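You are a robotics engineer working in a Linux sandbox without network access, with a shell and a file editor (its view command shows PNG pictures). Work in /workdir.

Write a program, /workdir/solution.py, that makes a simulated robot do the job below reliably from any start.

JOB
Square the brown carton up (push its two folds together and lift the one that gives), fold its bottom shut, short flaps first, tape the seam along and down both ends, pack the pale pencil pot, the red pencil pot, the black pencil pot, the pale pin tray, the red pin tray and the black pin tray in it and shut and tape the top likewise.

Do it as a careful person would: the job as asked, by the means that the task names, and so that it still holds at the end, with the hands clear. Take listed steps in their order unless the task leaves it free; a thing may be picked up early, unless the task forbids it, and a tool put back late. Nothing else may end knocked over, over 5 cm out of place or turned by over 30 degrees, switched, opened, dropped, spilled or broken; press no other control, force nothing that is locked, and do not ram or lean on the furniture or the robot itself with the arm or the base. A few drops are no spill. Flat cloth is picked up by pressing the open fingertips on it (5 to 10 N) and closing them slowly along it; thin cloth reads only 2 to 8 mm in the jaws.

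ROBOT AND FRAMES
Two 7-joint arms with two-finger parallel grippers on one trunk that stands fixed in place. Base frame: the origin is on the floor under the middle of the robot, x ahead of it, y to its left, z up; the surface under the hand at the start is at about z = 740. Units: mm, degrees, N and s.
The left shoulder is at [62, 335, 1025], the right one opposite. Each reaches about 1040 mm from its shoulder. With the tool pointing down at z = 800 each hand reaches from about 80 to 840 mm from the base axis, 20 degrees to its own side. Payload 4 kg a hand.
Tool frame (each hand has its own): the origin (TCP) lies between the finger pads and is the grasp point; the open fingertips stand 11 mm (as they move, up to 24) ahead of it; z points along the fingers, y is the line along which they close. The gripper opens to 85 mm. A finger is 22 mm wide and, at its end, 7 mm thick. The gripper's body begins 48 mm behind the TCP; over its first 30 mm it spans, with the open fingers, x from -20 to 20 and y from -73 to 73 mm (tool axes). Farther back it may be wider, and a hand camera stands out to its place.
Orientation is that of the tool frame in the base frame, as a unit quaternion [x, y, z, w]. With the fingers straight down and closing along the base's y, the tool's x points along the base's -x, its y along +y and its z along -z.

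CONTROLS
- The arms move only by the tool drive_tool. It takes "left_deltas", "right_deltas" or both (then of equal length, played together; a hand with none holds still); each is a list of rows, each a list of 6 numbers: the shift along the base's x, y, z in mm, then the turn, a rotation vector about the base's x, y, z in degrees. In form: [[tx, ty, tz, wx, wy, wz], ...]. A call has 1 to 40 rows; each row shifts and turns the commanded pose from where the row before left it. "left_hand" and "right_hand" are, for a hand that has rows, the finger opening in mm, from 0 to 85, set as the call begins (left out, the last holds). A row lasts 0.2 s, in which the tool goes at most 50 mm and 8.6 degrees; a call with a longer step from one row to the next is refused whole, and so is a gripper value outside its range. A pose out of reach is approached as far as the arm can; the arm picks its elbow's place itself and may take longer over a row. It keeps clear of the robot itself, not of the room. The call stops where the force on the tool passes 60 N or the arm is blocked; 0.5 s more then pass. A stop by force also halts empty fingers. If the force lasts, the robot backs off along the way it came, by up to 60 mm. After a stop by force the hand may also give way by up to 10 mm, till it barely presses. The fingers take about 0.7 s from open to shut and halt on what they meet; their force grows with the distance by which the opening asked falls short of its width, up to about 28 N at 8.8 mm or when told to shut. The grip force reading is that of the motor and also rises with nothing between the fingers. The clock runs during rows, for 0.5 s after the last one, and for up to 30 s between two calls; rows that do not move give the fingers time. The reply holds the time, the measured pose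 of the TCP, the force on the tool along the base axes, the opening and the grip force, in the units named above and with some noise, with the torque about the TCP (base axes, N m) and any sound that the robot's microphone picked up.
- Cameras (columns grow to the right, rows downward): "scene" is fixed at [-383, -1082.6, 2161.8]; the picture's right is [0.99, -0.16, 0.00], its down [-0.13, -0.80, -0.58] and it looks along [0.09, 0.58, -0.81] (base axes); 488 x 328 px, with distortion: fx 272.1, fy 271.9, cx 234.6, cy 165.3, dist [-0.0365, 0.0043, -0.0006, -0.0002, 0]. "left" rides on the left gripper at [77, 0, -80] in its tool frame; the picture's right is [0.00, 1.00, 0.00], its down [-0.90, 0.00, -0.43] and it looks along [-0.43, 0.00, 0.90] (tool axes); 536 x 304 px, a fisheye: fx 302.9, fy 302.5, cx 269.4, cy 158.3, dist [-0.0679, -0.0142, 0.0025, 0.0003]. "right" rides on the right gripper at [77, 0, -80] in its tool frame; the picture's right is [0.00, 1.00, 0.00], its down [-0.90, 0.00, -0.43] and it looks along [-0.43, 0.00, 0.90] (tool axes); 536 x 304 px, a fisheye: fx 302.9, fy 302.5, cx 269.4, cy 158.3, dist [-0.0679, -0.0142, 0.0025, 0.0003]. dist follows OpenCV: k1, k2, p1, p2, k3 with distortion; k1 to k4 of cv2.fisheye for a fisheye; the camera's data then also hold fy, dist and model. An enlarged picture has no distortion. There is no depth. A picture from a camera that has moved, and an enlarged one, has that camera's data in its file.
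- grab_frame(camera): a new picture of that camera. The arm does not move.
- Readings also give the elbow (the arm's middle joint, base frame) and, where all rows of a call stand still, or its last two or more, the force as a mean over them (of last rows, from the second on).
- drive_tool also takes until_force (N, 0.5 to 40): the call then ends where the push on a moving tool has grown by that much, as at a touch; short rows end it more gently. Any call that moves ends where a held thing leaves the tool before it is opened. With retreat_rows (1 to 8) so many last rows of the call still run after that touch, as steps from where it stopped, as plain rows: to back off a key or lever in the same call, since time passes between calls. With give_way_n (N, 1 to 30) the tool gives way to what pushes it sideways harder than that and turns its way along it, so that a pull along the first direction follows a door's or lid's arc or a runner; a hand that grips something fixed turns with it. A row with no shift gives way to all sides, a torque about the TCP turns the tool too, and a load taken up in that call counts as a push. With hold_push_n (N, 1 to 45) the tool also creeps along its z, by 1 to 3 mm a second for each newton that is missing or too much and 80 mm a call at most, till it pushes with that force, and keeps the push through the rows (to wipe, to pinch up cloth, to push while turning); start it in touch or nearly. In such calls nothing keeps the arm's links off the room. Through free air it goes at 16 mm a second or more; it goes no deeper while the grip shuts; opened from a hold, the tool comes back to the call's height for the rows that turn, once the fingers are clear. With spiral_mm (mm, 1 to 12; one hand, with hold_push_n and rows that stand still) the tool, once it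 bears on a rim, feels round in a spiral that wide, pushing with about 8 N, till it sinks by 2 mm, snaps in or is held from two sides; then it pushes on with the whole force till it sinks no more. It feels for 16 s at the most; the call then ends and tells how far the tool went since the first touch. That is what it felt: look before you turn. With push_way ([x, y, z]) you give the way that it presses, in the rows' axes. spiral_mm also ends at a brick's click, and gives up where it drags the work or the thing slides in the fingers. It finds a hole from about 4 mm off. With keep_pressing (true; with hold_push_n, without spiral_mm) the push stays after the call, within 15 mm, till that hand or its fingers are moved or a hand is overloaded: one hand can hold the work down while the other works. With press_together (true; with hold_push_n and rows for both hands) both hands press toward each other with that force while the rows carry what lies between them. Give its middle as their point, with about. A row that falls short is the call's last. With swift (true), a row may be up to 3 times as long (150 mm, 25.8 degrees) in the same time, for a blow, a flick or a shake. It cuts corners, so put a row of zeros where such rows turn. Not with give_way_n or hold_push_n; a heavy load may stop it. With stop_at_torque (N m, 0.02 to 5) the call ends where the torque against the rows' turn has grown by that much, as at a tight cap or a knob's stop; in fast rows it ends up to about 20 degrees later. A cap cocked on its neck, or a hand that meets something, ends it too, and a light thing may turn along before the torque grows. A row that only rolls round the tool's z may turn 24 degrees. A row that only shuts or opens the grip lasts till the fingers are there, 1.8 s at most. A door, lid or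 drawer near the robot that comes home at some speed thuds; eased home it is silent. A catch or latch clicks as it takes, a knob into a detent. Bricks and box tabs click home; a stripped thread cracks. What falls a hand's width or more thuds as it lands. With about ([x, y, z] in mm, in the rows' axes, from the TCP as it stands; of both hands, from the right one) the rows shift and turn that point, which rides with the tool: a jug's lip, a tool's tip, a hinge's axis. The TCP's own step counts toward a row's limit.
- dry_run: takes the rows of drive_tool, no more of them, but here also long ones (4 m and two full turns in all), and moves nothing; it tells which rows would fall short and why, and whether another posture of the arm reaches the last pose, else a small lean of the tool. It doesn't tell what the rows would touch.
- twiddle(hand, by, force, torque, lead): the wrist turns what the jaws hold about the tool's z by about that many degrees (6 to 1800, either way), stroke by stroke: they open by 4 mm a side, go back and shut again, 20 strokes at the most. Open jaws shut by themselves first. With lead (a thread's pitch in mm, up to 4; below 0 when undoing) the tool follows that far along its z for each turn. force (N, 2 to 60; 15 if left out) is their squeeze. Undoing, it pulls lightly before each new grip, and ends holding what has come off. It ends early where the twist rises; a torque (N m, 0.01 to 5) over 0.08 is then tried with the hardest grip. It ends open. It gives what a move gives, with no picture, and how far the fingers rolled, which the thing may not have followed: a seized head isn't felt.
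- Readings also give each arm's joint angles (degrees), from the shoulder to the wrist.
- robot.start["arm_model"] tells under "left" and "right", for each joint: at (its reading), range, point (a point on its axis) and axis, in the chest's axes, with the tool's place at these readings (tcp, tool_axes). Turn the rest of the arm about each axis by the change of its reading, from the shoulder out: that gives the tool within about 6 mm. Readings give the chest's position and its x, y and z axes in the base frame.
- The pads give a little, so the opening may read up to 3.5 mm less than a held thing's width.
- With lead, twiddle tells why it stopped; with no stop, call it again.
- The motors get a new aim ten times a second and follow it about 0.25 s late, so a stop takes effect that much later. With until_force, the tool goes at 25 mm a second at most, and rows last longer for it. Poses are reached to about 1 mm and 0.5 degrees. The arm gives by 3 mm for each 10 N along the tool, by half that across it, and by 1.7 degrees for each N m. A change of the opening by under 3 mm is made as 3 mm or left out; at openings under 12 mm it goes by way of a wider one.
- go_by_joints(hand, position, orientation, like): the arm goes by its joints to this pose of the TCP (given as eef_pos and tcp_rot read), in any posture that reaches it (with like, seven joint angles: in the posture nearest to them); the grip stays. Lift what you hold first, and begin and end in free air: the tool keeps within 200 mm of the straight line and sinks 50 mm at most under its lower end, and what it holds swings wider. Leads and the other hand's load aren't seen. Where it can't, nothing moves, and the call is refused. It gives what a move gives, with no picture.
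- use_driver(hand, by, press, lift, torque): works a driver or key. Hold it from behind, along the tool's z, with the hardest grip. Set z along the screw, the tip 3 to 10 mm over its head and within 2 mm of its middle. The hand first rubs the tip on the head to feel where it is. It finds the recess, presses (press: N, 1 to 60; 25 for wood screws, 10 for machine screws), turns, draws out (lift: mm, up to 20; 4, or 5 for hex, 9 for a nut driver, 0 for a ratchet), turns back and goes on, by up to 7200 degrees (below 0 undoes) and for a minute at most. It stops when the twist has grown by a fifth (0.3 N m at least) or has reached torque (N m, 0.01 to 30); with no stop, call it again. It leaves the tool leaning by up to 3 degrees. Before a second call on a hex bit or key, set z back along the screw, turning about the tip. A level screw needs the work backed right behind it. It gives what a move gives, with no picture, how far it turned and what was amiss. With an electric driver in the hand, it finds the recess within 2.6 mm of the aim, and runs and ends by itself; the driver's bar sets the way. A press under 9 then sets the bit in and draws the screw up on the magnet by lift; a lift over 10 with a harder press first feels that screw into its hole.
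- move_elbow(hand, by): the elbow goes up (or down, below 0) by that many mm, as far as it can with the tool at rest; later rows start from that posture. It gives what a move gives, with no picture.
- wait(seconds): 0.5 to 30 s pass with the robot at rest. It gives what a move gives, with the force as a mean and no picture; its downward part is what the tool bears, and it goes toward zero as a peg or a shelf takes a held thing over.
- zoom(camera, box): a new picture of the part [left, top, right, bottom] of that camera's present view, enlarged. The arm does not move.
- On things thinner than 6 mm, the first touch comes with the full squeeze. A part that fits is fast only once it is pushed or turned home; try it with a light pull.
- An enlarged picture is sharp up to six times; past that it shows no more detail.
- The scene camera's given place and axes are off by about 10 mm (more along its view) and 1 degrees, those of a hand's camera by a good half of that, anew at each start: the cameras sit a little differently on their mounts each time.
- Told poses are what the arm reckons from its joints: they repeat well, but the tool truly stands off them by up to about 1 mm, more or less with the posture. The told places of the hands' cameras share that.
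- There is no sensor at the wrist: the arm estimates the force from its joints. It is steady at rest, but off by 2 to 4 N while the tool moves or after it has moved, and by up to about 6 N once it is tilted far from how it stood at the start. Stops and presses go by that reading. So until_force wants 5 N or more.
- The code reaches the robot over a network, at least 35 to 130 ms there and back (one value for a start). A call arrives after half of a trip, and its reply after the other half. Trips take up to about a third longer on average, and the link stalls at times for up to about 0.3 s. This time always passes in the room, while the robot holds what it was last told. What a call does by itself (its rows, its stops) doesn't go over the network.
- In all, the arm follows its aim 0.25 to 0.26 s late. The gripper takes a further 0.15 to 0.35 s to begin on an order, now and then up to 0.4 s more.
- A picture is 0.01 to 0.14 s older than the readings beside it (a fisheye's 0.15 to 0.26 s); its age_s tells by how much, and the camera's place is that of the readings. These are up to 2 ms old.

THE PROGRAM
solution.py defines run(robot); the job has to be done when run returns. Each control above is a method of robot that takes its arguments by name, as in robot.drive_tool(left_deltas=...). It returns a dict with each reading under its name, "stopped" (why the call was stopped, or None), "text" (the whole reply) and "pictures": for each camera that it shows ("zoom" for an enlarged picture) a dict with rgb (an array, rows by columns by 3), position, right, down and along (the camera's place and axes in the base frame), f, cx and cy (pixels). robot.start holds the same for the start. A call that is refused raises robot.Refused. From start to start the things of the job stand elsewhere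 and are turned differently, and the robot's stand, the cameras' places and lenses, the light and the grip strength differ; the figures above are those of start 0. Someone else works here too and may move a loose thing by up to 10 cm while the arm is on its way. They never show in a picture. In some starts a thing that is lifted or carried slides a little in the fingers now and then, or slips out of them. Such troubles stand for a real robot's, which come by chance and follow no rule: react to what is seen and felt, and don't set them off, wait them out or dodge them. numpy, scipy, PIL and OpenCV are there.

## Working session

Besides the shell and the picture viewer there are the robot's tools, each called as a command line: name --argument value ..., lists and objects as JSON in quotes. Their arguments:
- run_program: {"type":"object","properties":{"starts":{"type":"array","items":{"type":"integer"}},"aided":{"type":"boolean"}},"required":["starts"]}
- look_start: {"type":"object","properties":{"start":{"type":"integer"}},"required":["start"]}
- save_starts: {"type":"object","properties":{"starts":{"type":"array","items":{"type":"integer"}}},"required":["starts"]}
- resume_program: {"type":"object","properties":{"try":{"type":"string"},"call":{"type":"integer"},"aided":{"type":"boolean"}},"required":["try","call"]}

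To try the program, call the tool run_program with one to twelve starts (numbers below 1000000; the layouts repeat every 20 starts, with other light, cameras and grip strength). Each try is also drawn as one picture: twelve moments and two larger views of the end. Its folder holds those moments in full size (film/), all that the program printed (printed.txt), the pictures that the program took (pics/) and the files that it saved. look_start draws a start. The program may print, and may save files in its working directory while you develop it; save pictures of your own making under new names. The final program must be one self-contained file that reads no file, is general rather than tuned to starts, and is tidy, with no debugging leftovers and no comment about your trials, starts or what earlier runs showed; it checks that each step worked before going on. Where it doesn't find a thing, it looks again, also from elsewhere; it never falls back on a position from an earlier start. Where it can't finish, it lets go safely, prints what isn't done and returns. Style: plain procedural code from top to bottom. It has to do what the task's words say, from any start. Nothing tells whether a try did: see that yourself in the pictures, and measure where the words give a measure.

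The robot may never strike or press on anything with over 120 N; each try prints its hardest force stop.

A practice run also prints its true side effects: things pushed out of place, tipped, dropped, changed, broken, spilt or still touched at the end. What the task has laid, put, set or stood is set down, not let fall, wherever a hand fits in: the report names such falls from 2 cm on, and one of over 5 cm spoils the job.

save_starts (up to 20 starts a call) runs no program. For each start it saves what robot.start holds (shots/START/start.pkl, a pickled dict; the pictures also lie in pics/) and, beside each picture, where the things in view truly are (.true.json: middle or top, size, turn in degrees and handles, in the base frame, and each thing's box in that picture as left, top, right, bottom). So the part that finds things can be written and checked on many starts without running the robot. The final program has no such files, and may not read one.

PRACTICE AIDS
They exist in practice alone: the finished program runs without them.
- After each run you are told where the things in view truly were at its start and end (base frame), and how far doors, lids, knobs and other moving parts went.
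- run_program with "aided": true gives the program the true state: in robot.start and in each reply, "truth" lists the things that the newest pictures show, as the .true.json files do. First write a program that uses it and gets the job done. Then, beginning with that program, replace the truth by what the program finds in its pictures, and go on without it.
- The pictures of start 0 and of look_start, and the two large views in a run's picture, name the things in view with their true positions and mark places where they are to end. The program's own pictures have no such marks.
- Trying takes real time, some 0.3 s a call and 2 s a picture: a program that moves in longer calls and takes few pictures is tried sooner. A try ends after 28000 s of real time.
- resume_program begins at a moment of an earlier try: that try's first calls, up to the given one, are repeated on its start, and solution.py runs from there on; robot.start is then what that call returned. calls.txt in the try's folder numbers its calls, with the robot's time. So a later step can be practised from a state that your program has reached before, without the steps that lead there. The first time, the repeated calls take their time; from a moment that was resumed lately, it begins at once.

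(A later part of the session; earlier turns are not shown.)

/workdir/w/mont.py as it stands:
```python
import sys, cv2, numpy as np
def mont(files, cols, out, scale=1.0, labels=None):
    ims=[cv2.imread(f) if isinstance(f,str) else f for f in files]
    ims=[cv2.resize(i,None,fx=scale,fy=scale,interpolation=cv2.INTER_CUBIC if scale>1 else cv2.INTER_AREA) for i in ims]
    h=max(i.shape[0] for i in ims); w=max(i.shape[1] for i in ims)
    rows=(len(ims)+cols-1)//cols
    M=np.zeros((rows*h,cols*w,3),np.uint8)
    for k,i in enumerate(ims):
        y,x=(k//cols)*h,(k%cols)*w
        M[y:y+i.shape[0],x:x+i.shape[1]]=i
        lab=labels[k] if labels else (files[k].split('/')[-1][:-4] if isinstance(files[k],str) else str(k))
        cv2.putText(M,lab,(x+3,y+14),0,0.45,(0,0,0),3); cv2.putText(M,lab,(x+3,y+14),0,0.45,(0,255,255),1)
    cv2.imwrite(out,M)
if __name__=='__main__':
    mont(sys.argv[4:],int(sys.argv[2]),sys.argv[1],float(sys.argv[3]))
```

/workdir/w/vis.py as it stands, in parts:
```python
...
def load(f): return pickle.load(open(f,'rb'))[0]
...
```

```bash
cd /workdir; cat w/kin.py; cat w/gun.py; cat w/vis.py; cat w/mm.py; cat w/e4.py
```

```text
ARM = {}
def skew(a): return np.array([[0,-a[2],a[1]],[a[2],0,-a[0]],[-a[1],a[0],0]])
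def load_arms(start):
    for h in HANDS:
        m = start['arm_model'][h]; ax = [unit(a) for a in m['axis']]; chest = np.array(start['chest position'])
        ARM[h] = dict(at=np.array(m['at']), lim=np.array(m['range']), pt=np.array(m['point'])+chest, ax=np.array(ax),
                      K=[skew(a) for a in ax], tcp=np.array(m['tcp'])+chest, R=Rot.from_matrix(np.array(m['tool_axes']).T).as_matrix())
def fk(h, Q):
    m = ARM[h]; d = np.radians(Q-m['at']); n = len(Q)
    R = np.tile(np.eye(3), (n,1,1)); t = np.zeros((n,3)); pts = np.zeros((n,7,3)); axs = np.zeros((n,7,3))
    s, c = np.sin(d)[...,None,None], 1-np.cos(d)[...,None,None]
    for i in range(7):
        pts[:,i] = R@m['pt'][i]+t; axs[:,i] = R@m['ax'][i]; K = m['K'][i]
        R = R@(np.eye(3)+s[:,i]*K+c[:,i]*(K@K)); t = pts[:,i]-R@m['pt'][i]
    return R@m['tcp']+t, R@m['R'], pts, axs
def ik(h, Q, p, R, iters=40, w=300.):
    Q = np.array(Q, float)
    for _ in range(iters):
        p1, R1, pts, axs = fk(h, Q)
        e = np.hstack([p-p1, w*Rot.from_matrix(R@R1.transpose(0,2,1)).as_rotvec()])
        n = np.linalg.norm(e, axis=1)
        if n.max() < 0.5: break
        Jt = np.concatenate([np.cross(axs, p1[:,None]-pts), w*axs], axis=2)
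        e *= np.minimum(1, 120/(n+1e-9))[:,None]
        Q += np.degrees(Jt@np.linalg.solve(Jt.transpose(0,2,1)@Jt+100*np.eye(6), e[...,None]))[...,0]
    return Q, n, pts
def joints(h): return np.array(S.last[h+'_joint angles'])
def densify(path, step=60., ang=15.):
    out = [path[0]]
    for p, R in path[1:]:
        p0, R0 = out[-1]; w = Rot.from_matrix(R@R0.T).as_rotvec()
        n = int(max(1, np.ceil(np.linalg.norm(p-p0)/step), np.ceil(np.degrees(np.linalg.norm(w))/ang)))
        out += [(p0+(p-p0)*k/n, Rot.from_rotvec(w*k/n).as_matrix()@R0) for k in range(1, n+1)]
    return out
def strain(h, Q, miss, pts):
    room = ARM[h]['lim'][:,1]-np.abs(Q)
    room[:,3] = np.minimum(145-Q[:,3], Q[:,3]-2)
    c = (np.maximum(0, 22-room)**2).sum(1)/50+np.minimum(miss, 100)*(miss > 1)
    c += (np.maximum(0, 1150-pts[:,3,2])/50)**2+(1450-pts[:,3,2])/300
    side = 1 if h == 'left' else -1
    c += (np.maximum(0, 200-side*pts[:,3,1])/60)**2
    return c
def path_cost(h, Q, path):
    worst = np.zeros(len(Q)); tr = []
    for p, R in densify(path):
        Q, miss, pts = ik(h, Q, p, R, 5); worst = np.maximum(worst, strain(h, Q, miss, pts)); tr.append(Q)
    return worst, np.array(tr)
def postures(h, p, R):
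    side = 1 if h == 'left' else -1
    az = -side*np.degrees(np.arctan2(p[1]-side*330, p[0]-60))
    Q = np.array([[az+j3*0.8, 30, j3, 90, j5, j6, j7] for j3 in range(-90, 91, 20) for j5, j6 in ((0,70),(90,70),(-90,70)) for j7 in (-90, 90)], float)
    Q, miss, _ = ik(h, Q, p, R, 50); Q = Q[miss < 1]
    flip = Q+[0,0,0,0,180,0,180]; flip[:,5] *= -1
    Q = (np.vstack([Q, flip])+180) % 360-180
    Q = Q[((Q > ARM[h]['lim'][:,0]) & (Q < ARM[h]['lim'][:,1])).all(1)]
    return Q[np.unique(np.round(Q/8), axis=0, return_index=True)[1]]
def best_posture(h, path, verbose=False):
    Q = postures(h, *path[0])
    if not len(Q): return None, 1e3
    c, tr = path_cost(h, Q, path); k = np.argmin(c)
    if verbose: print('  posture', h, 'cost %.1f'%c[k], tr[0,k].astype(int), tr[-1,k].astype(int), 'max', np.abs(tr[:,k]).max(0).astype(int))
    return Q[k], c[k]
def enter(h, path, verbose=True):
    q, c = best_posture(h, path, verbose)
    p, R = path[0]
    S.last = S.robot.go_by_joints(hand=h, position=[float(v) for v in p], orientation=[float(v) for v in Rot.from_matrix(R).as_quat()], like=[float(v) for v in q])
    S.cmd[h] = pose(h)
ROLLER = np.array([141.5,-50.5,0.])
def gun_grip(gamma, xg=-55):
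    z = np.array([sind(gamma),0,-cosd(gamma)]); x = np.array([cosd(gamma),0,sind(gamma)])
    return np.array([xg,-17,2.]), frame_zx(z, x)
def hand_for_gun(G, grip):
    return G[0]+G[1]@grip[0], G[1]@grip[1]
def gun_at(roller, s, phi):
    x = -(s*cosd(phi)+UP*sind(phi)); y = -s*sind(phi)+UP*cosd(phi)
    R = np.column_stack([x,y,np.cross(x,y)]); return roller-R@ROLLER, R
def gun_err(grip, tag=''):
    t = truth(S.pic).get('red tape gun')
    if not t: print(tag, 'gun not seen'); return
    p, R = pose('right'); Rg = R@grip[1].T; pg = p-Rg@grip[0]
    print(tag, 'centre', Rg.T@(np.array(t['centre'])-pg), 'handle', Rg.T@(np.array(t['handles'][0])-pg)-[-93.4,-17,0], 'tilt', t['tilt'], 'F', force('right'), S.last['right_wrist_torque'], 'gap', S.last['right_finger_gap'], S.last['right_grasp_force'])
import numpy as np, cv2, pickle
def project(p, X):
    d = np.asarray(X,float)-p['position']; x, y, z = d@p['right'], d@p['down'], d@p['along']
    fy = p.get('fy', p['f']); k = p.get('dist')
    if p.get('model') == 'fisheye':
        r = np.hypot(x,y)+1e-9; t = np.arctan2(r,z); s = t*(1+k[0]*t**2+k[1]*t**4+k[2]*t**6+k[3]*t**8)/r; a, b = x*s, y*s
    else:
        a, b = x/z, y/z
        if k is not None: r2 = a*a+b*b; s = 1+k[0]*r2+k[1]*r2*r2; a, b = a*s, b*s
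    return np.stack([p['cx']+p['f']*a, p['cy']+fy*b], -1)
def ray(p, u, v):
    return p['along']+p['right']*(u-p['cx'])/p['f']+p['down']*(v-p['cy'])/p['f']
def ortho(p, O, ex, ey, xr, yr, res, grid=10):
    xs = np.arange(xr[0], xr[1], res); ys = np.arange(yr[1], yr[0], -res)
    X = np.asarray(O,float)+xs[None,:,None]*np.asarray(ex)+ys[:,None,None]*np.asarray(ey)
    uv = project(p, X).astype(np.float32)
    im = cv2.remap(p['rgb'][:,:,::-1].copy(), uv[...,0], uv[...,1], cv2.INTER_CUBIC)
    if grid:
        ov = im.copy()
        for x in range(int(np.ceil(xr[0]/grid))*grid, int(xr[1]), grid):
            c = int((x-xr[0])/res); cv2.line(ov,(c,0),(c,im.shape[0]),(255,255,255),1); cv2.putText(im,str(x),(c+1,12),0,0.35,(0,255,255),1)
        for y in range(int(np.ceil(yr[0]/grid))*grid, int(yr[1]), grid):
            c = int((yr[1]-y)/res); cv2.line(ov,(0,c),(im.shape[1],c),(255,255,255),1); cv2.putText(im,str(y),(1,c-2),0,0.35,(0,255,255),1)
        im = cv2.addWeighted(im,0.8,ov,0.2,0)
    return im
def load(f): return pickle.load(open(f,'rb'))[0]
def tri(obs):
    A = np.zeros((3,3)); b = np.zeros(3)
    for p,u,v in obs:
        d = ray(p,u,v); d /= np.linalg.norm(d); M = np.eye(3)-np.outer(d,d); A += M; b += M@p['position']
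    return np.linalg.solve(A,b)
import sys,glob,cv2,os; sys.path.insert(0,'/workdir/w')
from mont import mont
# usage: mm.py cols scale rot(0/1) patterns...   (in the newest run, or RUN=...)
run=os.environ.get('RUN') and glob.glob('/workdir/runs/'+os.environ['RUN']+'*')[0] or sorted(glob.glob('/workdir/runs/*'))[-1]
f=[x for p in sys.argv[4:] for x in sorted(glob.glob(run+'/'+p+('' if p.endswith('.png') else '*.png')))]
ims=[cv2.imread(x) for x in f]
if sys.argv[3]=='1': ims=[cv2.rotate(i,cv2.ROTATE_180) if i.shape[1]==536 else i for i in ims]
mont(ims,int(sys.argv[1]),'/workdir/w/m.png',float(sys.argv[2]),[os.path.basename(x)[:-4] for x in f])
def run(robot):
    init(robot); load_arms(robot.start)
    pickle.dump(robot.start, open('start.pkl','wb'))
    for h, y in (('left',150),('right',-330)):
        sg = 1 if h == 'left' else -1
        A = cam_pose(np.array([400,y,1340.]), [400,y,740], up=(-1,0,0))
        B = cam_pose(np.array([430,y-sg*130,1160.]), [430,y+sg*30,740], up=(0,sg,0))
        enter(h, [B, A], False)
        grab(h, h+'_B')
        go(**{h: A}, hold=1)
        grab(h, h+'_A'); zoom(h, [40,0,496,304], h+'_Z')
```

View /workdir/start0/pics/000_scene.png

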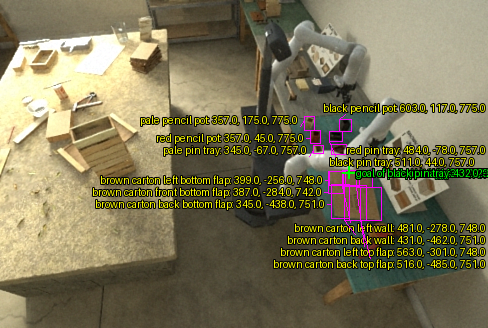

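```bash
cd /workdir; cat w/e1.py; echo ------; cat w/e2.py; echo -----; cat w/e3.py; cat shots/3/pics/*scene*.true.json 2>/dev/null | head -c 5000; ls shots/3 shots/3/pics
```

```text
def run(robot):
    init(robot)
    move('left', [450, 250, 1100])
    move('right', *cam_pose([380,-235,1080],[680,-235,940]))
    for k,(y,z) in enumerate([(-100,940),(-235,940),(-370,940),(-100,810),(-235,810),(-370,810)]):
        zoom_at('right', [610+(z-740)*0.7,y,z], 80, f'leaf{k}')
    move('right', [400, -560, 1000], DOWN)
    _, t = zoom_at('right', [392,-571,769], 170, 'g0'); print([x for x in t if 'gun' in x['name']] if isinstance(t,list) else t)
    nose = [535,-572,770]
    move('right', *cam_pose([530,-572,1000],nose,up=(1,0,0)))
    zoom_at('right', nose, 45, 'g1')
    move('right', *cam_pose([400,-572,1050],[400,-572,770],up=(1,0,0)))
    zoom_at('right', [392,-571,769], 170, 'g2')
    move('right', *cam_pose([500,-380,900],nose))
    zoom_at('right', nose, 55, 'g3')
    zoom_at('right', [392,-571,769], 170, 'g4')
    move('right', [400, -560, 1000], DOWN)
    move('right', *cam_pose([500,-740,900],nose))
    zoom_at('right', nose, 55, 'g5')
    zoom_at('right', [392,-571,769], 170, 'g6')
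    show()
------
def run(robot):
    init(robot); load_arms(robot.start)
    u = np.array([0,-1.,0]); v = np.cross(UP, u)
    O = np.array([373,-45,740.])
    C = O+150*u+80*UP
    grab('scene'); S.scene = S.pic['pictures']['scene']; state('held', S.pic)
    p, R = pose('right')
    go(right=[(p+10*UP+5*u, R),(p+30*UP+10*u, R),(p+150*UP+30*u, R)], step=5); snap('rel', C)
    wait(10); snap('rel', C)
    wait(30); snap('rel', C)
-----
def run(robot):
    init(robot); load_arms(robot.start)
    grip = gun_grip(45); s = np.array([-1,0.,0])
    S.scene = grab('scene')
    A = np.array([385,-125,749.5+12])
    def at(X, phi): 
        G = gun_at(X,s,phi); p, R = hand_for_gun(G,grip); Q = rv(G[1][:,1], -2); return X+Q@(p-X), Q@R
    def rep(tag, X):
        S.n += 1; zoom_at('left', X, 110, f's{S.n:02d}_{tag}'); gun_err(grip, tag)
    go(left=cam_pose(np.array([400,170,900.]), A+10*UP+20*s), lg=0); go(right=at(A+120*UP,70)); go(right=at(A+20*UP,70), hold=2)
    go(right=at(A-10*UP,70), step=3, until_force=6); rep('touch', A)
    z = pose('right')[0][2]-at(A,70)[0][2]; print('dz', z); A = A+(z-6)*UP
    go(right=at(A,70), hold=2); rep('press', A)
    for d in (30,60,120):
        go(right=at(A+d*s,70), step=5, hold=2); rep(f'roll{d}', A+d*s*0.6)
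    for d in (60,-90):
        go(right=at(A+d*s,70), step=5, hold=2); rep(f'roll{d}', A+d*s*0.6)
    go(right=at(A-90*s+40*UP,70), step=5, hold=2); rep('up', A)
    print(S.last['text'])
{"time_s": 0.0, "things": [{"name": "brown carton", "centre": [373.0, -155.0, 742.0], "size": [220.0, 96.0, 4.0], "yaw": -90.0, "tilt": 0, "foot_top_z": [740.0, 743.0]}, {"name": "pale pencil pot", "centre": [572.0, 179.0, 775.0], "size": [52.0, 52.0, 70.0], "yaw": -32.0, "tilt": 0, "foot_top_z": [740.0, 810.0], "box": [367, 146, 382, 161]}, {"name": "brown carton inside", "top": [331.0, -155.0, 823.0], "size": [208.0, 148.0], "yaw": -90.0}, {"name": "red pencil pot", "centre": [383.0, 103.0, 775.0], "size": [52.0, 52.0, 70.0], "yaw": -168.0, "tilt": 0, "foot_top_z": [740.0, 810.0]}, {"name": "black pencil pot", "centre": [235.0, 185.0, 775.0], "size": [52.0, 52.0, 70.0], "yaw": 3.0, "tilt": 0, "foot_top_z": [740.0, 810.0], "box": [313, 145, 325, 159]}, {"name": "pale pin tray", "centre": [545.0, -47.0, 757.0], "size": [80.0, 52.0, 34.0], "yaw": -80.0, "tilt": 0, "foot_top_z": [740.0, 774.0], "box": [372, 175, 389, 189]}, {"name": "red pin tray", "centre": [345.0, 256.0, 757.0], "size": [80.0, 52.0, 34.0], "yaw": 152.0, "tilt": 0, "foot_top_z": [740.0, 774.0], "box": [327, 140, 342, 151]}, {"name": "black pin tray", "centre": [581.0, 64.0, 757.0], "size": [80.0, 52.0, 34.0], "yaw": 144.0, "tilt": 0, "foot_top_z": [740.0, 774.0], "box": [372, 161, 389, 176]}, {"name": "leaflet", "centre": [707.0, -235.0, 873.0], "size": [420.0, 193.0, 265.0], "yaw": -90.0, "tilt": 0, "foot_top_z": [740.0, 1005.0], "box": [390, 146, 472, 244]}, {"name": "brown carton front top flap", "centre": [462.0, -155.0, 742.0], "handles": [[494.0, -155.0, 742.0]], "moves": "turns", "axis": [0.0, -1.0, 0.0], "pivot":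 [421.0, -155.0, 742.0], "now": 0.0, "shut_open": [90.0, 0.0]}, {"name": "brown carton left top flap", "centre": [458.0, -125.0, 748.0], "handles": [[490.0, -125.0, 748.0]], "moves": "turns", "axis": [0.0, 1.0, -0.03], "pivot": [417.0, -125.0, 748.0], "now": 0.0, "shut_open": [90.0, 0.0], "box": [357, 183, 379, 204]}, {"name": "brown carton back top flap", "centre": [462.0, -315.0, 751.0], "handles": [[494.0, -315.0, 751.0]], "moves": "turns", "axis": [0.0, 1.0, 0.0], "pivot": [421.0, -315.0, 751.0], "now": 0.0, "shut_open": [90.0, 0.0], "box": [365, 204, 393, 238]}, {"name": "brown carton left wall", "centre": [373.0, -125.0, 748.0], "moves": "turns", "axis": [-1.0, 0.0, 0.0], "pivot": [373.0, -205.0, 749.0], "now": 2.0, "shut_open": [90.0, 0.0], "box": [341, 182, 364, 204]}, {"name": "brown carton back wall", "centre": [373.0, -315.0, 751.0], "moves": "turns", "axis": [-1.0, 0.0, 0.0], "pivot": [373.0, -425.0, 749.0], "now": 178.0, "shut_open": [90.0, 0.0], "box": [347, 203, 377, 239]}, {"name": "brown carton left bottom flap", "centre": [288.0, -125.0, 748.0], "handles": [[256.0, -150.0, 749.0]], "moves": "turns", "axis": [0.0, -1.0, 0.03], "pivot": [329.0, -125.0, 748.0], "now": 0.0, "shut_open": [90.0, 0.0], "box": [327, 182, 347, 203]}, {"name": "brown carton front bottom flap", "centre": [284.0, -155.0, 742.0], "handles": [[252.0, -119.0, 742.0]], "moves": "turns", "axis": [0.0, 1.0, 0.0], "pivot": [325.0, -155.0, 742.0], "now": 0.0, "shut_open": [90.0, 0.0], "box": [326, 183, 346, 212]}]}shots/3:
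pics
start.pkl

shots/3/pics:
000_left.json
000_left.png
000_left.true.json
000_right.json
000_right.png
000_right.true.json
000_scene.json
000_scene.png
000_scene.true.json
```

```bash
cd /workdir; RUN=016_start3 python3 w/mm.py 3 1 0 left_B left_A left_Z right_B right_A right_Z; python3 - <<'E'
import pickle
for n in ('right_A','right_Z'):
    p,r=pickle.load(open(f'/workdir/runs/016_start3/{n}.pkl','rb'))
    for t in r['truth']: 
        if 'flap' not in t['name'] : print(t)
    print()
E
```

```text
{'name': 'brown carton', 'centre': [373.0, -155.0, 742.0], 'size': [220.0, 96.0, 4.0], 'yaw': -90.0, 'tilt': 0, 'foot_top_z': [740.0, 743.0]}
{'name': 'pale pencil pot', 'centre': [572.0, 179.0, 775.0], 'size': [52.0, 52.0, 70.0], 'yaw': -32.0, 'tilt': 0, 'foot_top_z': [740.0, 810.0]}
{'name': 'brown carton inside', 'top': [331.0, -155.0, 823.0], 'size': [208.0, 148.0], 'yaw': -90.0}
{'name': 'red pencil pot', 'centre': [383.0, 103.0, 775.0], 'size': [52.0, 52.0, 70.0], 'yaw': -168.0, 'tilt': 0, 'foot_top_z': [740.0, 810.0]}
{'name': 'black pencil pot', 'centre': [235.0, 185.0, 775.0], 'size': [52.0, 52.0, 70.0], 'yaw': 3.0, 'tilt': 0, 'foot_top_z': [740.0, 810.0]}
{'name': 'pale pin tray', 'centre': [545.0, -47.0, 757.0], 'size': [80.0, 52.0, 34.0], 'yaw': -80.0, 'tilt': 0, 'foot_top_z': [740.0, 774.0]}
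{'name': 'red pin tray', 'centre': [345.0, 256.0, 757.0], 'size': [80.0, 52.0, 34.0], 'yaw': 152.0, 'tilt': 0, 'foot_top_z': [740.0, 774.0]}
{'name': 'black pin tray', 'centre': [581.0, 64.0, 757.0], 'size': [80.0, 52.0, 34.0], 'yaw': 144.0, 'tilt': 0, 'foot_top_z': [740.0, 774.0]}

{'name': 'pale pencil pot', 'centre': [572.0, 179.0, 775.0], 'size': [52.0, 52.0, 70.0], 'yaw': -32.0, 'tilt': 0, 'foot_top_z': [740.0, 810.0]}
{'name': 'brown carton inside', 'top': [331.0, -155.0, 823.0], 'size': [208.0, 148.0], 'yaw': -90.0}
{'name': 'red pencil pot', 'centre': [383.0, 103.0, 775.0], 'size': [52.0, 52.0, 70.0], 'yaw': -168.0, 'tilt': 0, 'foot_top_z': [740.0, 810.0]}
{'name': 'black pencil pot', 'centre': [235.0, 185.0, 775.0], 'size': [52.0, 52.0, 70.0], 'yaw': 3.0, 'tilt': 0, 'foot_top_z': [740.0, 810.0]}
{'name': 'pale pin tray', 'centre': [545.0, -47.0, 757.0], 'size': [80.0, 52.0, 34.0], 'yaw': -80.0, 'tilt': 0, 'foot_top_z': [740.0, 774.0]}
{'name': 'red pin tray', 'centre': [345.0, 256.0, 757.0], 'size': [80.0, 52.0, 34.0], 'yaw': 152.0, 'tilt': 0, 'foot_top_z': [740.0, 774.0]}
{'name': 'black pin tray', 'centre': [581.0, 64.0, 757.0], 'size': [80.0, 52.0, 34.0], 'yaw': 144.0, 'tilt': 0, 'foot_top_z': [740.0, 774.0]}
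```

View /workdir/w/m.png

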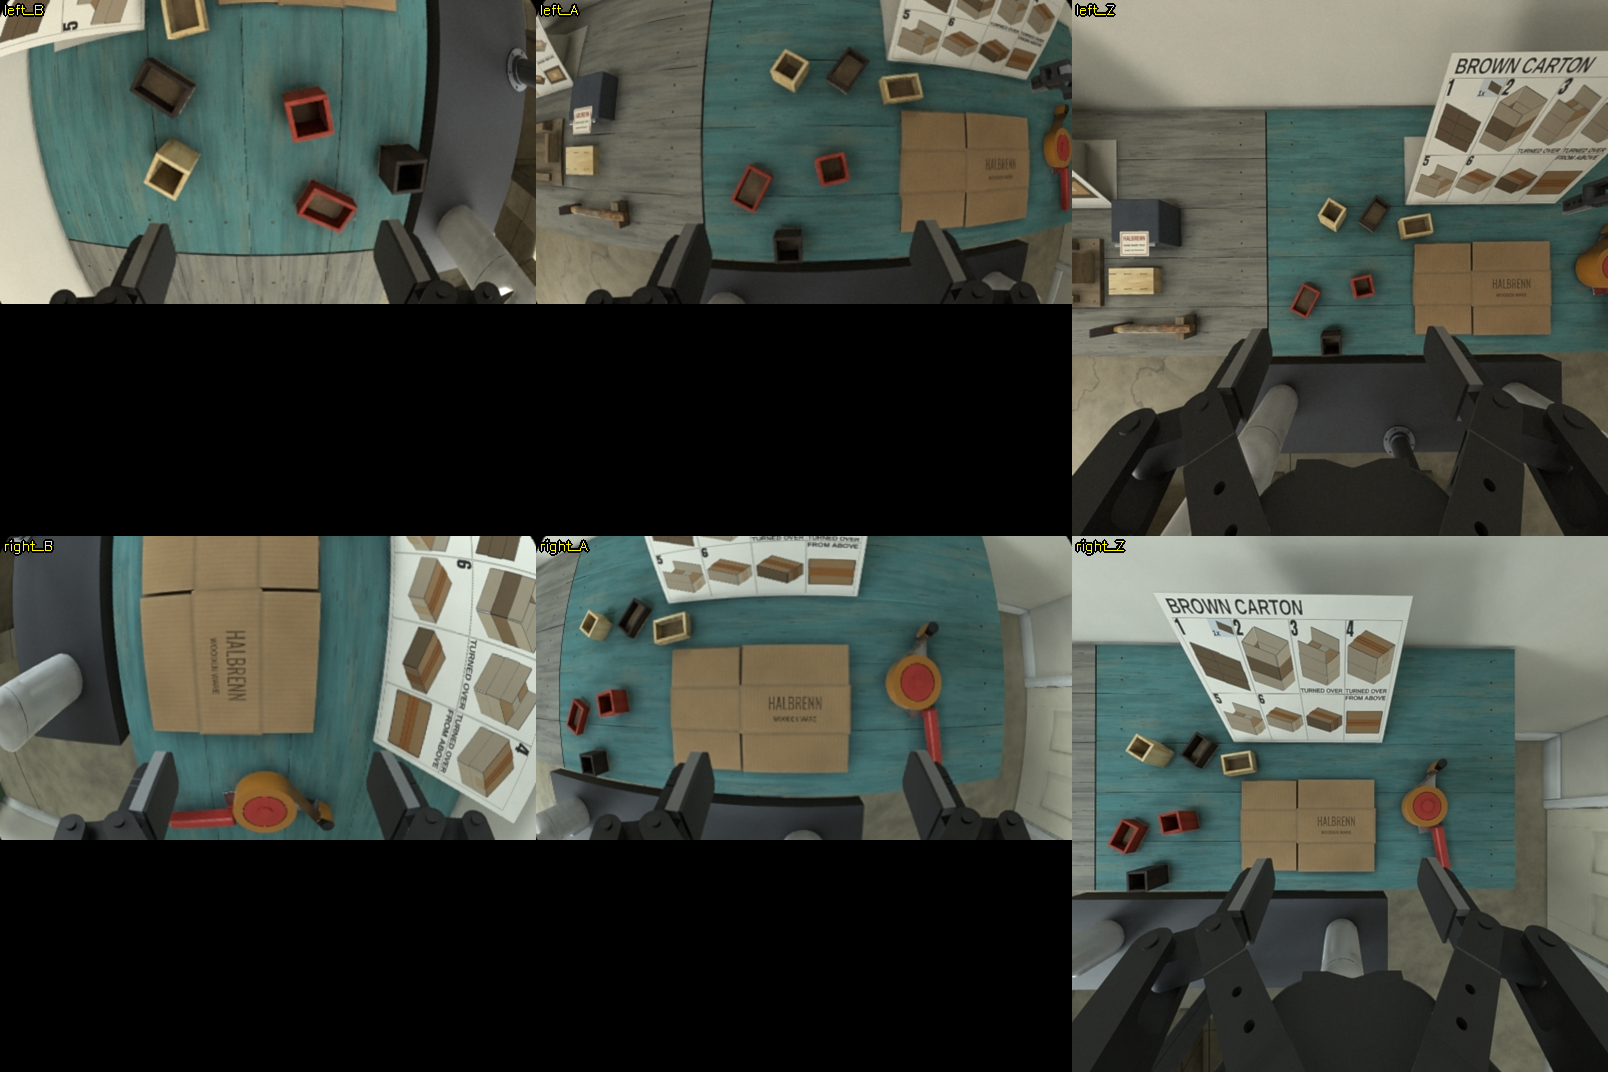

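```bash
cd /workdir; ls runs/009_start3 runs/008_start3 runs/007_start3; cat runs/007_start3/printed.txt | head -60; cat runs/007_start3/calls.txt | cut -c1-250 | head -50; cat w/t1.py | head -50
```

```text
runs/007_start3:
calls.txt
film
film.png
pics
printed.txt
s01_sq0.pkl
s01_sq0.png
s02_sq2.pkl
s02_sq2.png
s03_sq4.pkl
s03_sq4.png
s04_sq6.pkl
s04_sq6.png
s05_sq8.pkl
s05_sq8.png
s06_sq10.pkl
s06_sq10.png
s07_sq12.pkl
s07_sq12.png
s08_sq14.pkl
s08_sq14.png
s09_sq16.pkl
s09_sq16.png
s10_sq20.pkl
s10_sq20.png
solution.py

runs/008_start3:
calls.txt
film
film.png
pics
printed.txt
s01_sq4.pkl
s01_sq4.png
s02_rel4.pkl
s02_rel4.png
s03_sq8.pkl
s03_sq8.png
s04_rel8.pkl
s04_rel8.png
s05_sq12.pkl
s05_sq12.png
s06_rel12.pkl
s06_rel12.png
s07_sq16.pkl
s07_sq16.png
s08_rel16.pkl
s08_rel16.png
solution.py

runs/009_start3:
calls.txt
film
film.png
pics
printed.txt
s01_arc15.pkl
s01_arc15.png
s02_arc40.pkl
s02_arc40.png
s03_arc65.pkl
s03_arc65.png
s04_arc90.pkl
s04_arc90.png
s05_arc90.pkl
s05_arc90.png
s06_back90.pkl
s06_back90.png
s07_wait.pkl
s07_wait.png
s08_arc110.pkl
s08_arc110.png
s09_back110.pkl
s09_back110.png
s10_wait.pkl
s10_wait.png
s11_arc125.pkl
s11_arc125.png
s12_back125.pkl
s12_back125.png
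s13_wait.pkl
s13_wait.png
solution.py
0 [-0.5 -0.1  2.4] [380.9   0.5   9.8] [-1.5 -1.   0.4] [ 0.9 -0.9 -0.3]
sq0 backT=0 backW=178 frontB=0 frontT=0 leftB=0 leftT=0 leftW=2 | carton [373.0, -155.0, 742.0] y-90.0 t0 | red tape gun [392.0, -571.0, 769.0] y10.0 t0
2 [0.3 0.4 2.7] [379.8   0.8   9.6] [-0.5  2.9  1.7] [ 0.5 -4.  -0.9]
sq2 backT=0 backW=178 frontB=0 frontT=0 leftB=0 leftT=0 leftW=2 | carton [373.0, -155.0, 742.0] y-90.0 t0 | red tape gun [392.0, -571.0, 769.0] y10.0 t0
4 [0.4 0.7 2.6] [379.9   1.3  10.3] [0.4 7.4 1.8] [ 0.7 -8.7  0.1]
sq4 backT=0 backW=178 frontB=0 frontT=0 leftB=0 leftT=0 leftW=2 | carton [374.0, -155.0, 742.0] y-90.0 t0 | red tape gun [392.0, -571.0, 769.0] y10.0 t0
6 [0.5 0.8 2.6] [379.8   1.2  10.7] [0.3 9.4 2.6] [ -0.1 -11.7   0.2]
sq6 backT=0 backW=178 frontB=0 frontT=0 leftB=0 leftT=0 leftW=2 | carton [374.0, -155.0, 742.0] y-90.0 t0 | red tape gun [392.0, -571.0, 769.0] y10.0 t0
8 [0.4 0.8 2.5] [379.6   1.8  10.6] [ 0.  12.4  3.9] [  0.2 -14.9  -0.7]
sq8 backT=0 backW=178 frontB=0 frontT=0 leftB=0 leftT=0 leftW=2 | carton [374.0, -155.0, 742.0] y-90.0 t0 | red tape gun [392.0, -571.0, 769.0] y10.0 t0
10 [0.2 0.8 2.5] [379.2   2.3  10.3] [-0.4 15.3  5. ] [  0.7 -19.1  -0.6]
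sq10 backT=0 backW=178 frontB=0 frontT=0 leftB=0 leftT=0 leftW=2 | carton [374.0, -155.0, 742.0] y-90.0 t0 | red tape gun [392.0, -571.0, 769.0] y10.0 t0
12 [0.2 0.9 2.4] [379.2   2.2  10.7] [-0.7 18.   6. ] [  0.6 -20.9  -0.5]
sq12 backT=0 backW=178 frontB=0 frontT=0 leftB=0 leftT=0 leftW=2 | carton [374.0, -155.0, 742.0] y-90.0 t0 | red tape gun [392.0, -571.0, 769.0] y10.0 t0
14 [0.2 1.  2.3] [379.4   2.5  11.3] [-1.1 21.6  7.2] [  0.6 -24.4  -0.2]
sq14 backT=0 backW=178 frontB=0 frontT=0 leftB=0 leftT=0 leftW=2 | carton [374.0, -155.0, 742.0] y-90.0 t0 | red tape gun [392.0, -571.0, 769.0] y10.0 t0
16 [0.  1.1 2.1] [379.2   2.7  11.2] [-1.7 24.6  8.2] [  0.4 -28.9  -0.5]
sq16 backT=0 backW=178 frontB=0 frontT=0 leftB=0 leftT=0 leftW=2 | carton [374.0, -155.0, 742.0] y-90.0 t0 | red tape gun [392.0, -571.0, 769.0] y10.0 t0
20 [-0.7  2.1  2. ] [378.    3.9  11.6] [-1.3 27.9  9.4] [  0.9 -34.    0. ]
sq20 backT=0 backW=177 frontB=0 frontT=0 leftB=0 leftT=0 leftW=3 | carton [375.0, -154.0, 742.0] y-90.0 t0 | red tape gun [392.0, -571.0, 769.0] y10.0 t0
1 13.2 s go_by_joints
2 24.6 s go_by_joints
3 26.8 s drive_tool
4 28.0 s drive_tool
5 29.8 s drive_tool
6 29.9 s zoom
7 31.2 s drive_tool
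8 31.3 s zoom
9 32.5 s drive_tool
10 32.7 s zoom
11 34.0 s drive_tool
12 34.1 s zoom
13 35.4 s drive_tool
14 35.5 s zoom
15 36.7 s drive_tool
16 36.8 s zoom
17 38.1 s drive_tool
18 38.2 s zoom
19 39.4 s drive_tool
20 39.5 s zoom
21 41.3 s drive_tool
22 41.4 s zoom
23 42.8 s drive_tool
24 42.9 s zoom
exec(open('w/lib1.py').read()); exec(open('w/kin.py').read())
d=pickle.load(open('shots/3/start.pkl','rb')); load_arms(d)
for h in HANDS:
    p,R,pts,axs=fk(h,np.zeros(7)); print(h,p,R,pts,axs,sep='\n')
def follow(h,q,p,R,n=20):
    p0,R0,_,_=fk(h,q); w=Rot.from_matrix(R@R0.T).as_rotvec()
    for k in range(1,n+1):
        q,ok=ik(h,q,p0+(p-p0)*k/n,Rot.from_rotvec(w*k/n).as_matrix()@R0)
    return q,ok
print(follow('left',ARM['left']['at'],np.array([450,250,1100.]),DOWN), 'true [-14.2, 14.5, -34.0, 82.5, 8.1, 85.4, 160.4]')
q,ok=follow('right',ARM['right']['at'],np.array([480,-235,1000.]),rv([0,1,0],-35)@DOWN); print(q,'true [-33.0, 5.5, -57.5, 124.4, 43.9, 26.2, 121.4]')
print(follow('right',np.array([-33.0, 5.5, -57.5, 124.4, 43.9, 26.2, 121.4]),np.array([400,-560,1000.]),DOWN),'true [-82.3, 45.9, -89.7, 94.3, 45.3, 86.1, 169.4]')
print(fk('right',np.array([105.5, -83.8, 53.3, 94.8, 75.1, 117.4, 175.1]))[0],'true [436.7, -583.0, 957.5]')
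```

```bash
cd /workdir; RUN=002_start3 python3 w/mm.py 3 1 0 leaf; cat runs/008_start3/printed.txt | cut -c1-220| head -60;  cat runs/009_start3/printed.txt | cut -c1-220| head -60
```

```text
['stopped', 'text', 'time', 'left_eef_pos', 'left_tcp_rot', 'left_force', 'left_mean force', 'left_wrist_torque', 'left_finger_gap', 'left_grasp_force', 'left_joint angles', 'left_elbow', 'right_eef_pos', 'right_tcp_rot'
4 [0.1 0.9 2.1] [379.5   0.3   8.8] [0.5 6.3 0.4] [ 1.  -8.1 -1. ]
4 [0.1 0.9 2.1] [379.2   0.2  13.9] [0.4 6.4 0.5] [ 0.6 -6.5 -0.3]
sq4 backW=178.0 frontB=0.0 frontT=0.0 leftB=0.0 leftT=0.0 leftW=2.0 rightB=-0.0 | carton [373.0, -155.0, 743.0] y-90.0 t1 | red tape gun [392.0, -571.0, 769.0] y10.0 t0
rel4 backT=0.0 backW=178.0 frontB=0.0 frontT=0.0 leftB=0.0 leftT=0.0 leftW=2.0 | carton [373.0, -155.0, 742.0] y-90.0 t0 | red tape gun [392.0, -571.0, 769.0] y10.0 t0
8 [-0.2  1.3  2.1] [378.9   1.6   9.6] [-0.7 11.2  2.7] [  0.2 -14.8  -1.8]
8 [-0.3  1.3  2.1] [378.6   1.5  14.5] [-0.7 11.4  2.8] [ -0.2 -13.5  -0.7]
sq8 backW=175.8 frontB=0.0 frontT=0.0 leftB=0.0 leftT=0.0 leftW=4.2 rightB=-0.0 | carton [374.0, -155.0, 742.0] y-90.0 t0 | red tape gun [392.0, -571.0, 769.0] y10.0 t0
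rel8 backT=0.0 backW=178.0 frontB=0.0 frontT=0.0 leftB=0.0 leftT=0.0 leftW=2.0 | carton [373.0, -155.0, 742.0] y-90.0 t0 | red tape gun [392.0, -571.0, 769.0] y10.0 t0
12 [-0.1  1.3  2.1] [378.9   2.    9.9] [-0.9 18.9  5.1] [  0.2 -22.9  -0.4]
12 [-0.3  1.3  2.1] [378.7   2.1  14.8] [-1.  20.4  5.6] [ -0.4 -21.8   0.2]
sq12 backT=0.0 backW=175.8 frontT=0.0 leftB=0.0 leftT=0.0 leftW=4.2 rightB=-0.0 | carton [374.0, -155.0, 742.0] y-90.0 t0 | red tape gun [392.0, -571.0, 769.0] y10.0 t0
rel12 backB=0.0 backT=0.0 backW=178.0 frontT=0.0 leftB=0.0 leftT=0.0 leftW=2.0 | carton [372.0, -155.0, 742.0] y-90.0 t0 | red tape gun [392.0, -571.0, 769.0] y10.0 t0
16 [-0.2  1.9  1.8] [378.6   2.4  10.1] [-2.5 25.9  8.5] [ -0.4 -28.1   0.1]
16 [-0.2  1.9  1.9] [378.1   2.6  15. ] [-2.4 26.1  8.8] [ -0.9 -27.4   0. ]
sq16 backB=0.0 backW=175.9 frontT=0.0 leftB=0.0 leftT=0.0 leftW=4.1 rightB=-0.0 | carton [374.0, -154.0, 742.0] y-90.0 t0 | red tape gun [392.0, -571.0, 769.0] y10.0 t0
rel16 backT=0.0 backW=178.0 frontB=0.0 frontT=0.0 leftB=0.0 leftT=0.0 leftW=2.0 | carton [373.0, -155.0, 742.0] y-90.0 t0 | red tape gun [392.0, -571.0, 769.0] y10.0 t0
arc15 [-0.3  1.5  2.3] [373.9   1.   46.2] [-1.4 10.9  3.8] [ -0.4 -12.5  -0.5]
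arc15 backW=164.7 frontT=0.0 leftB=0.0 leftT=0.0 leftW=15.3 rightB=-0.0 rightW=15.3 | carton [374.0, -155.0, 742.0] y-90.0 t0 | red tape gun [392.0, -571.0, 769.0] y10.0 t0
arc40 [18.3  1.2  7.5] [369.5   0.6 103.2] [-0.9  8.7 12.9] [ 1.1 -6.2 -0.4]
arc40 backB=0.0 backW=146.3 leftB=0.0 leftT=0.0 leftW=33.7 rightB=-0.0 rightT=-0.0 rightW=33.7 | carton [374.0, -173.0, 749.0] y-90.0 t1
arc65 [39.1  1.5 12.2] [338.   -0.  141.8] [-3.5 10.7 20.1] [ 2.3 -4.7  1.7]
arc65 backT=0.0 backW=117.3 leftB=0.0 leftT=0.0 leftW=62.7 rightB=-0.0 rightT=-0.0 rightW=62.7 | carton [372.0, -191.0, 748.0] y-90.0 t3
arc90 [40.6  5.6 21.9] [297.6  -0.4 157.6] [-1.4  0.1 -4.4] [ 0.8 -3.5  0.6]
arc90 backT=0.0 backW=96.9 leftB=0.0 leftT=0.0 leftW=83.1 rightB=-0.0 rightT=-0.0 rightW=83.1 | carton [372.0, -196.0, 753.0] y-90.0 t6
arc90 [51.7  4.1 32.9] [270.4   0.8 161.1] [ 2.1  8.1 43.6] [-0.8 -2.7 14.9]
arc90 backT=0.0 backW=81.1 leftB=0.0 leftT=0.0 leftW=99.0 rightB=-0.0 rightT=-0.0 rightW=98.9 | carton [372.0, -205.0, 758.0] y-89.0 t8
back90 [34.1  1.4 10.4] [365.8   0.7 113.3] [-0.1 -2.8  8.5] [ 1.4 -6.1  3.9]
back90 backT=0.1 backW=135.3 leftB=0.0 leftT=0.0 leftW=44.7 rightB=-0.0 rightT=-0.0 rightW=44.7 | carton [371.0, -186.0, 742.0] y-89.0 t0
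wait [34.   1.5 10.3] [365.7   0.6 113.3] [-0.4 -3.   8.7] [ 1.5 -5.8  3.8]
wait backT=0.1 backW=135.4 leftB=0.0 leftT=0.0 leftW=44.6 rightB=-0.0 rightT=-0.0 rightW=44.6 | carton [371.0, -186.0, 742.0] y-89.0 t0
arc110 [53.2  5.6 33.8] [216.6   0.7 148. ] [ 2.8 -1.3 35.6] [ 1.8 -0.8  4.4]
arc110 backT=0.1 backW=60.0 leftB=0.0 leftT=0.0 leftW=120.0 rightB=-0.0 rightT=-0.0 rightW=120.0 | carton [372.0, -216.0, 752.0] y-90.0 t5
back110 [34.   1.4 10.1] [365.7   1.  112.7] [ 1.  -2.4  6.2] [ 1.1 -5.2  3.6]
back110 backT=0.1 backW=135.5 leftB=0.0 leftT=0.0 leftW=44.5 rightB=-0.0 rightT=-0.0 rightW=44.5 | carton [370.0, -186.0, 742.0] y-90.0 t0
wait [33.9  1.4 10.1] [365.6   0.8 112.7] [ 0.9 -2.3  6.2] [ 0.8 -5.   3.3]
wait backT=0.1 backW=135.6 leftB=0.0 leftT=0.0 leftW=44.5 rightB=-0.0 rightT=-0.0 rightW=44.4 | carton [370.0, -186.0, 742.0] y-90.0 t0
arc125 [48.1  6.  31.8] [188.9  -0.8 133.5] [-1.2  7.9 40.3] [  0.5 -15.4  16.9]
arc125 backT=0.1 backW=45.0 leftB=0.0 leftT=0.0 leftW=135.0 rightB=-0.0 rightT=-0.0 rightW=135.0 | carton [368.0, -223.0, 757.0] y-90.0 t8
back125 [36.   0.  10.4] [363.4   0.3 111.8] [-0.3 -6.   7.4] [ 0.7 -1.2  2.1]
back125 backT=0.1 backW=138.7 leftB=0.0 leftT=0.0 leftW=41.3 rightB=-0.0 rightT=-0.0 rightW=41.3 | carton [370.0, -196.0, 742.0] y-90.0 t0
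wait [36.  -0.  10.4] [363.6   0.3 111.8] [-0.6 -6.1  7.4] [ 0.6 -1.3  1.9]
wait backT=0.1 backW=138.7 leftB=0.0 leftT=0.0 leftW=41.3 rightB=-0.0 rightT=-0.0 rightW=41.3 | carton [370.0, -196.0, 742.0] y-90.0 t0
```

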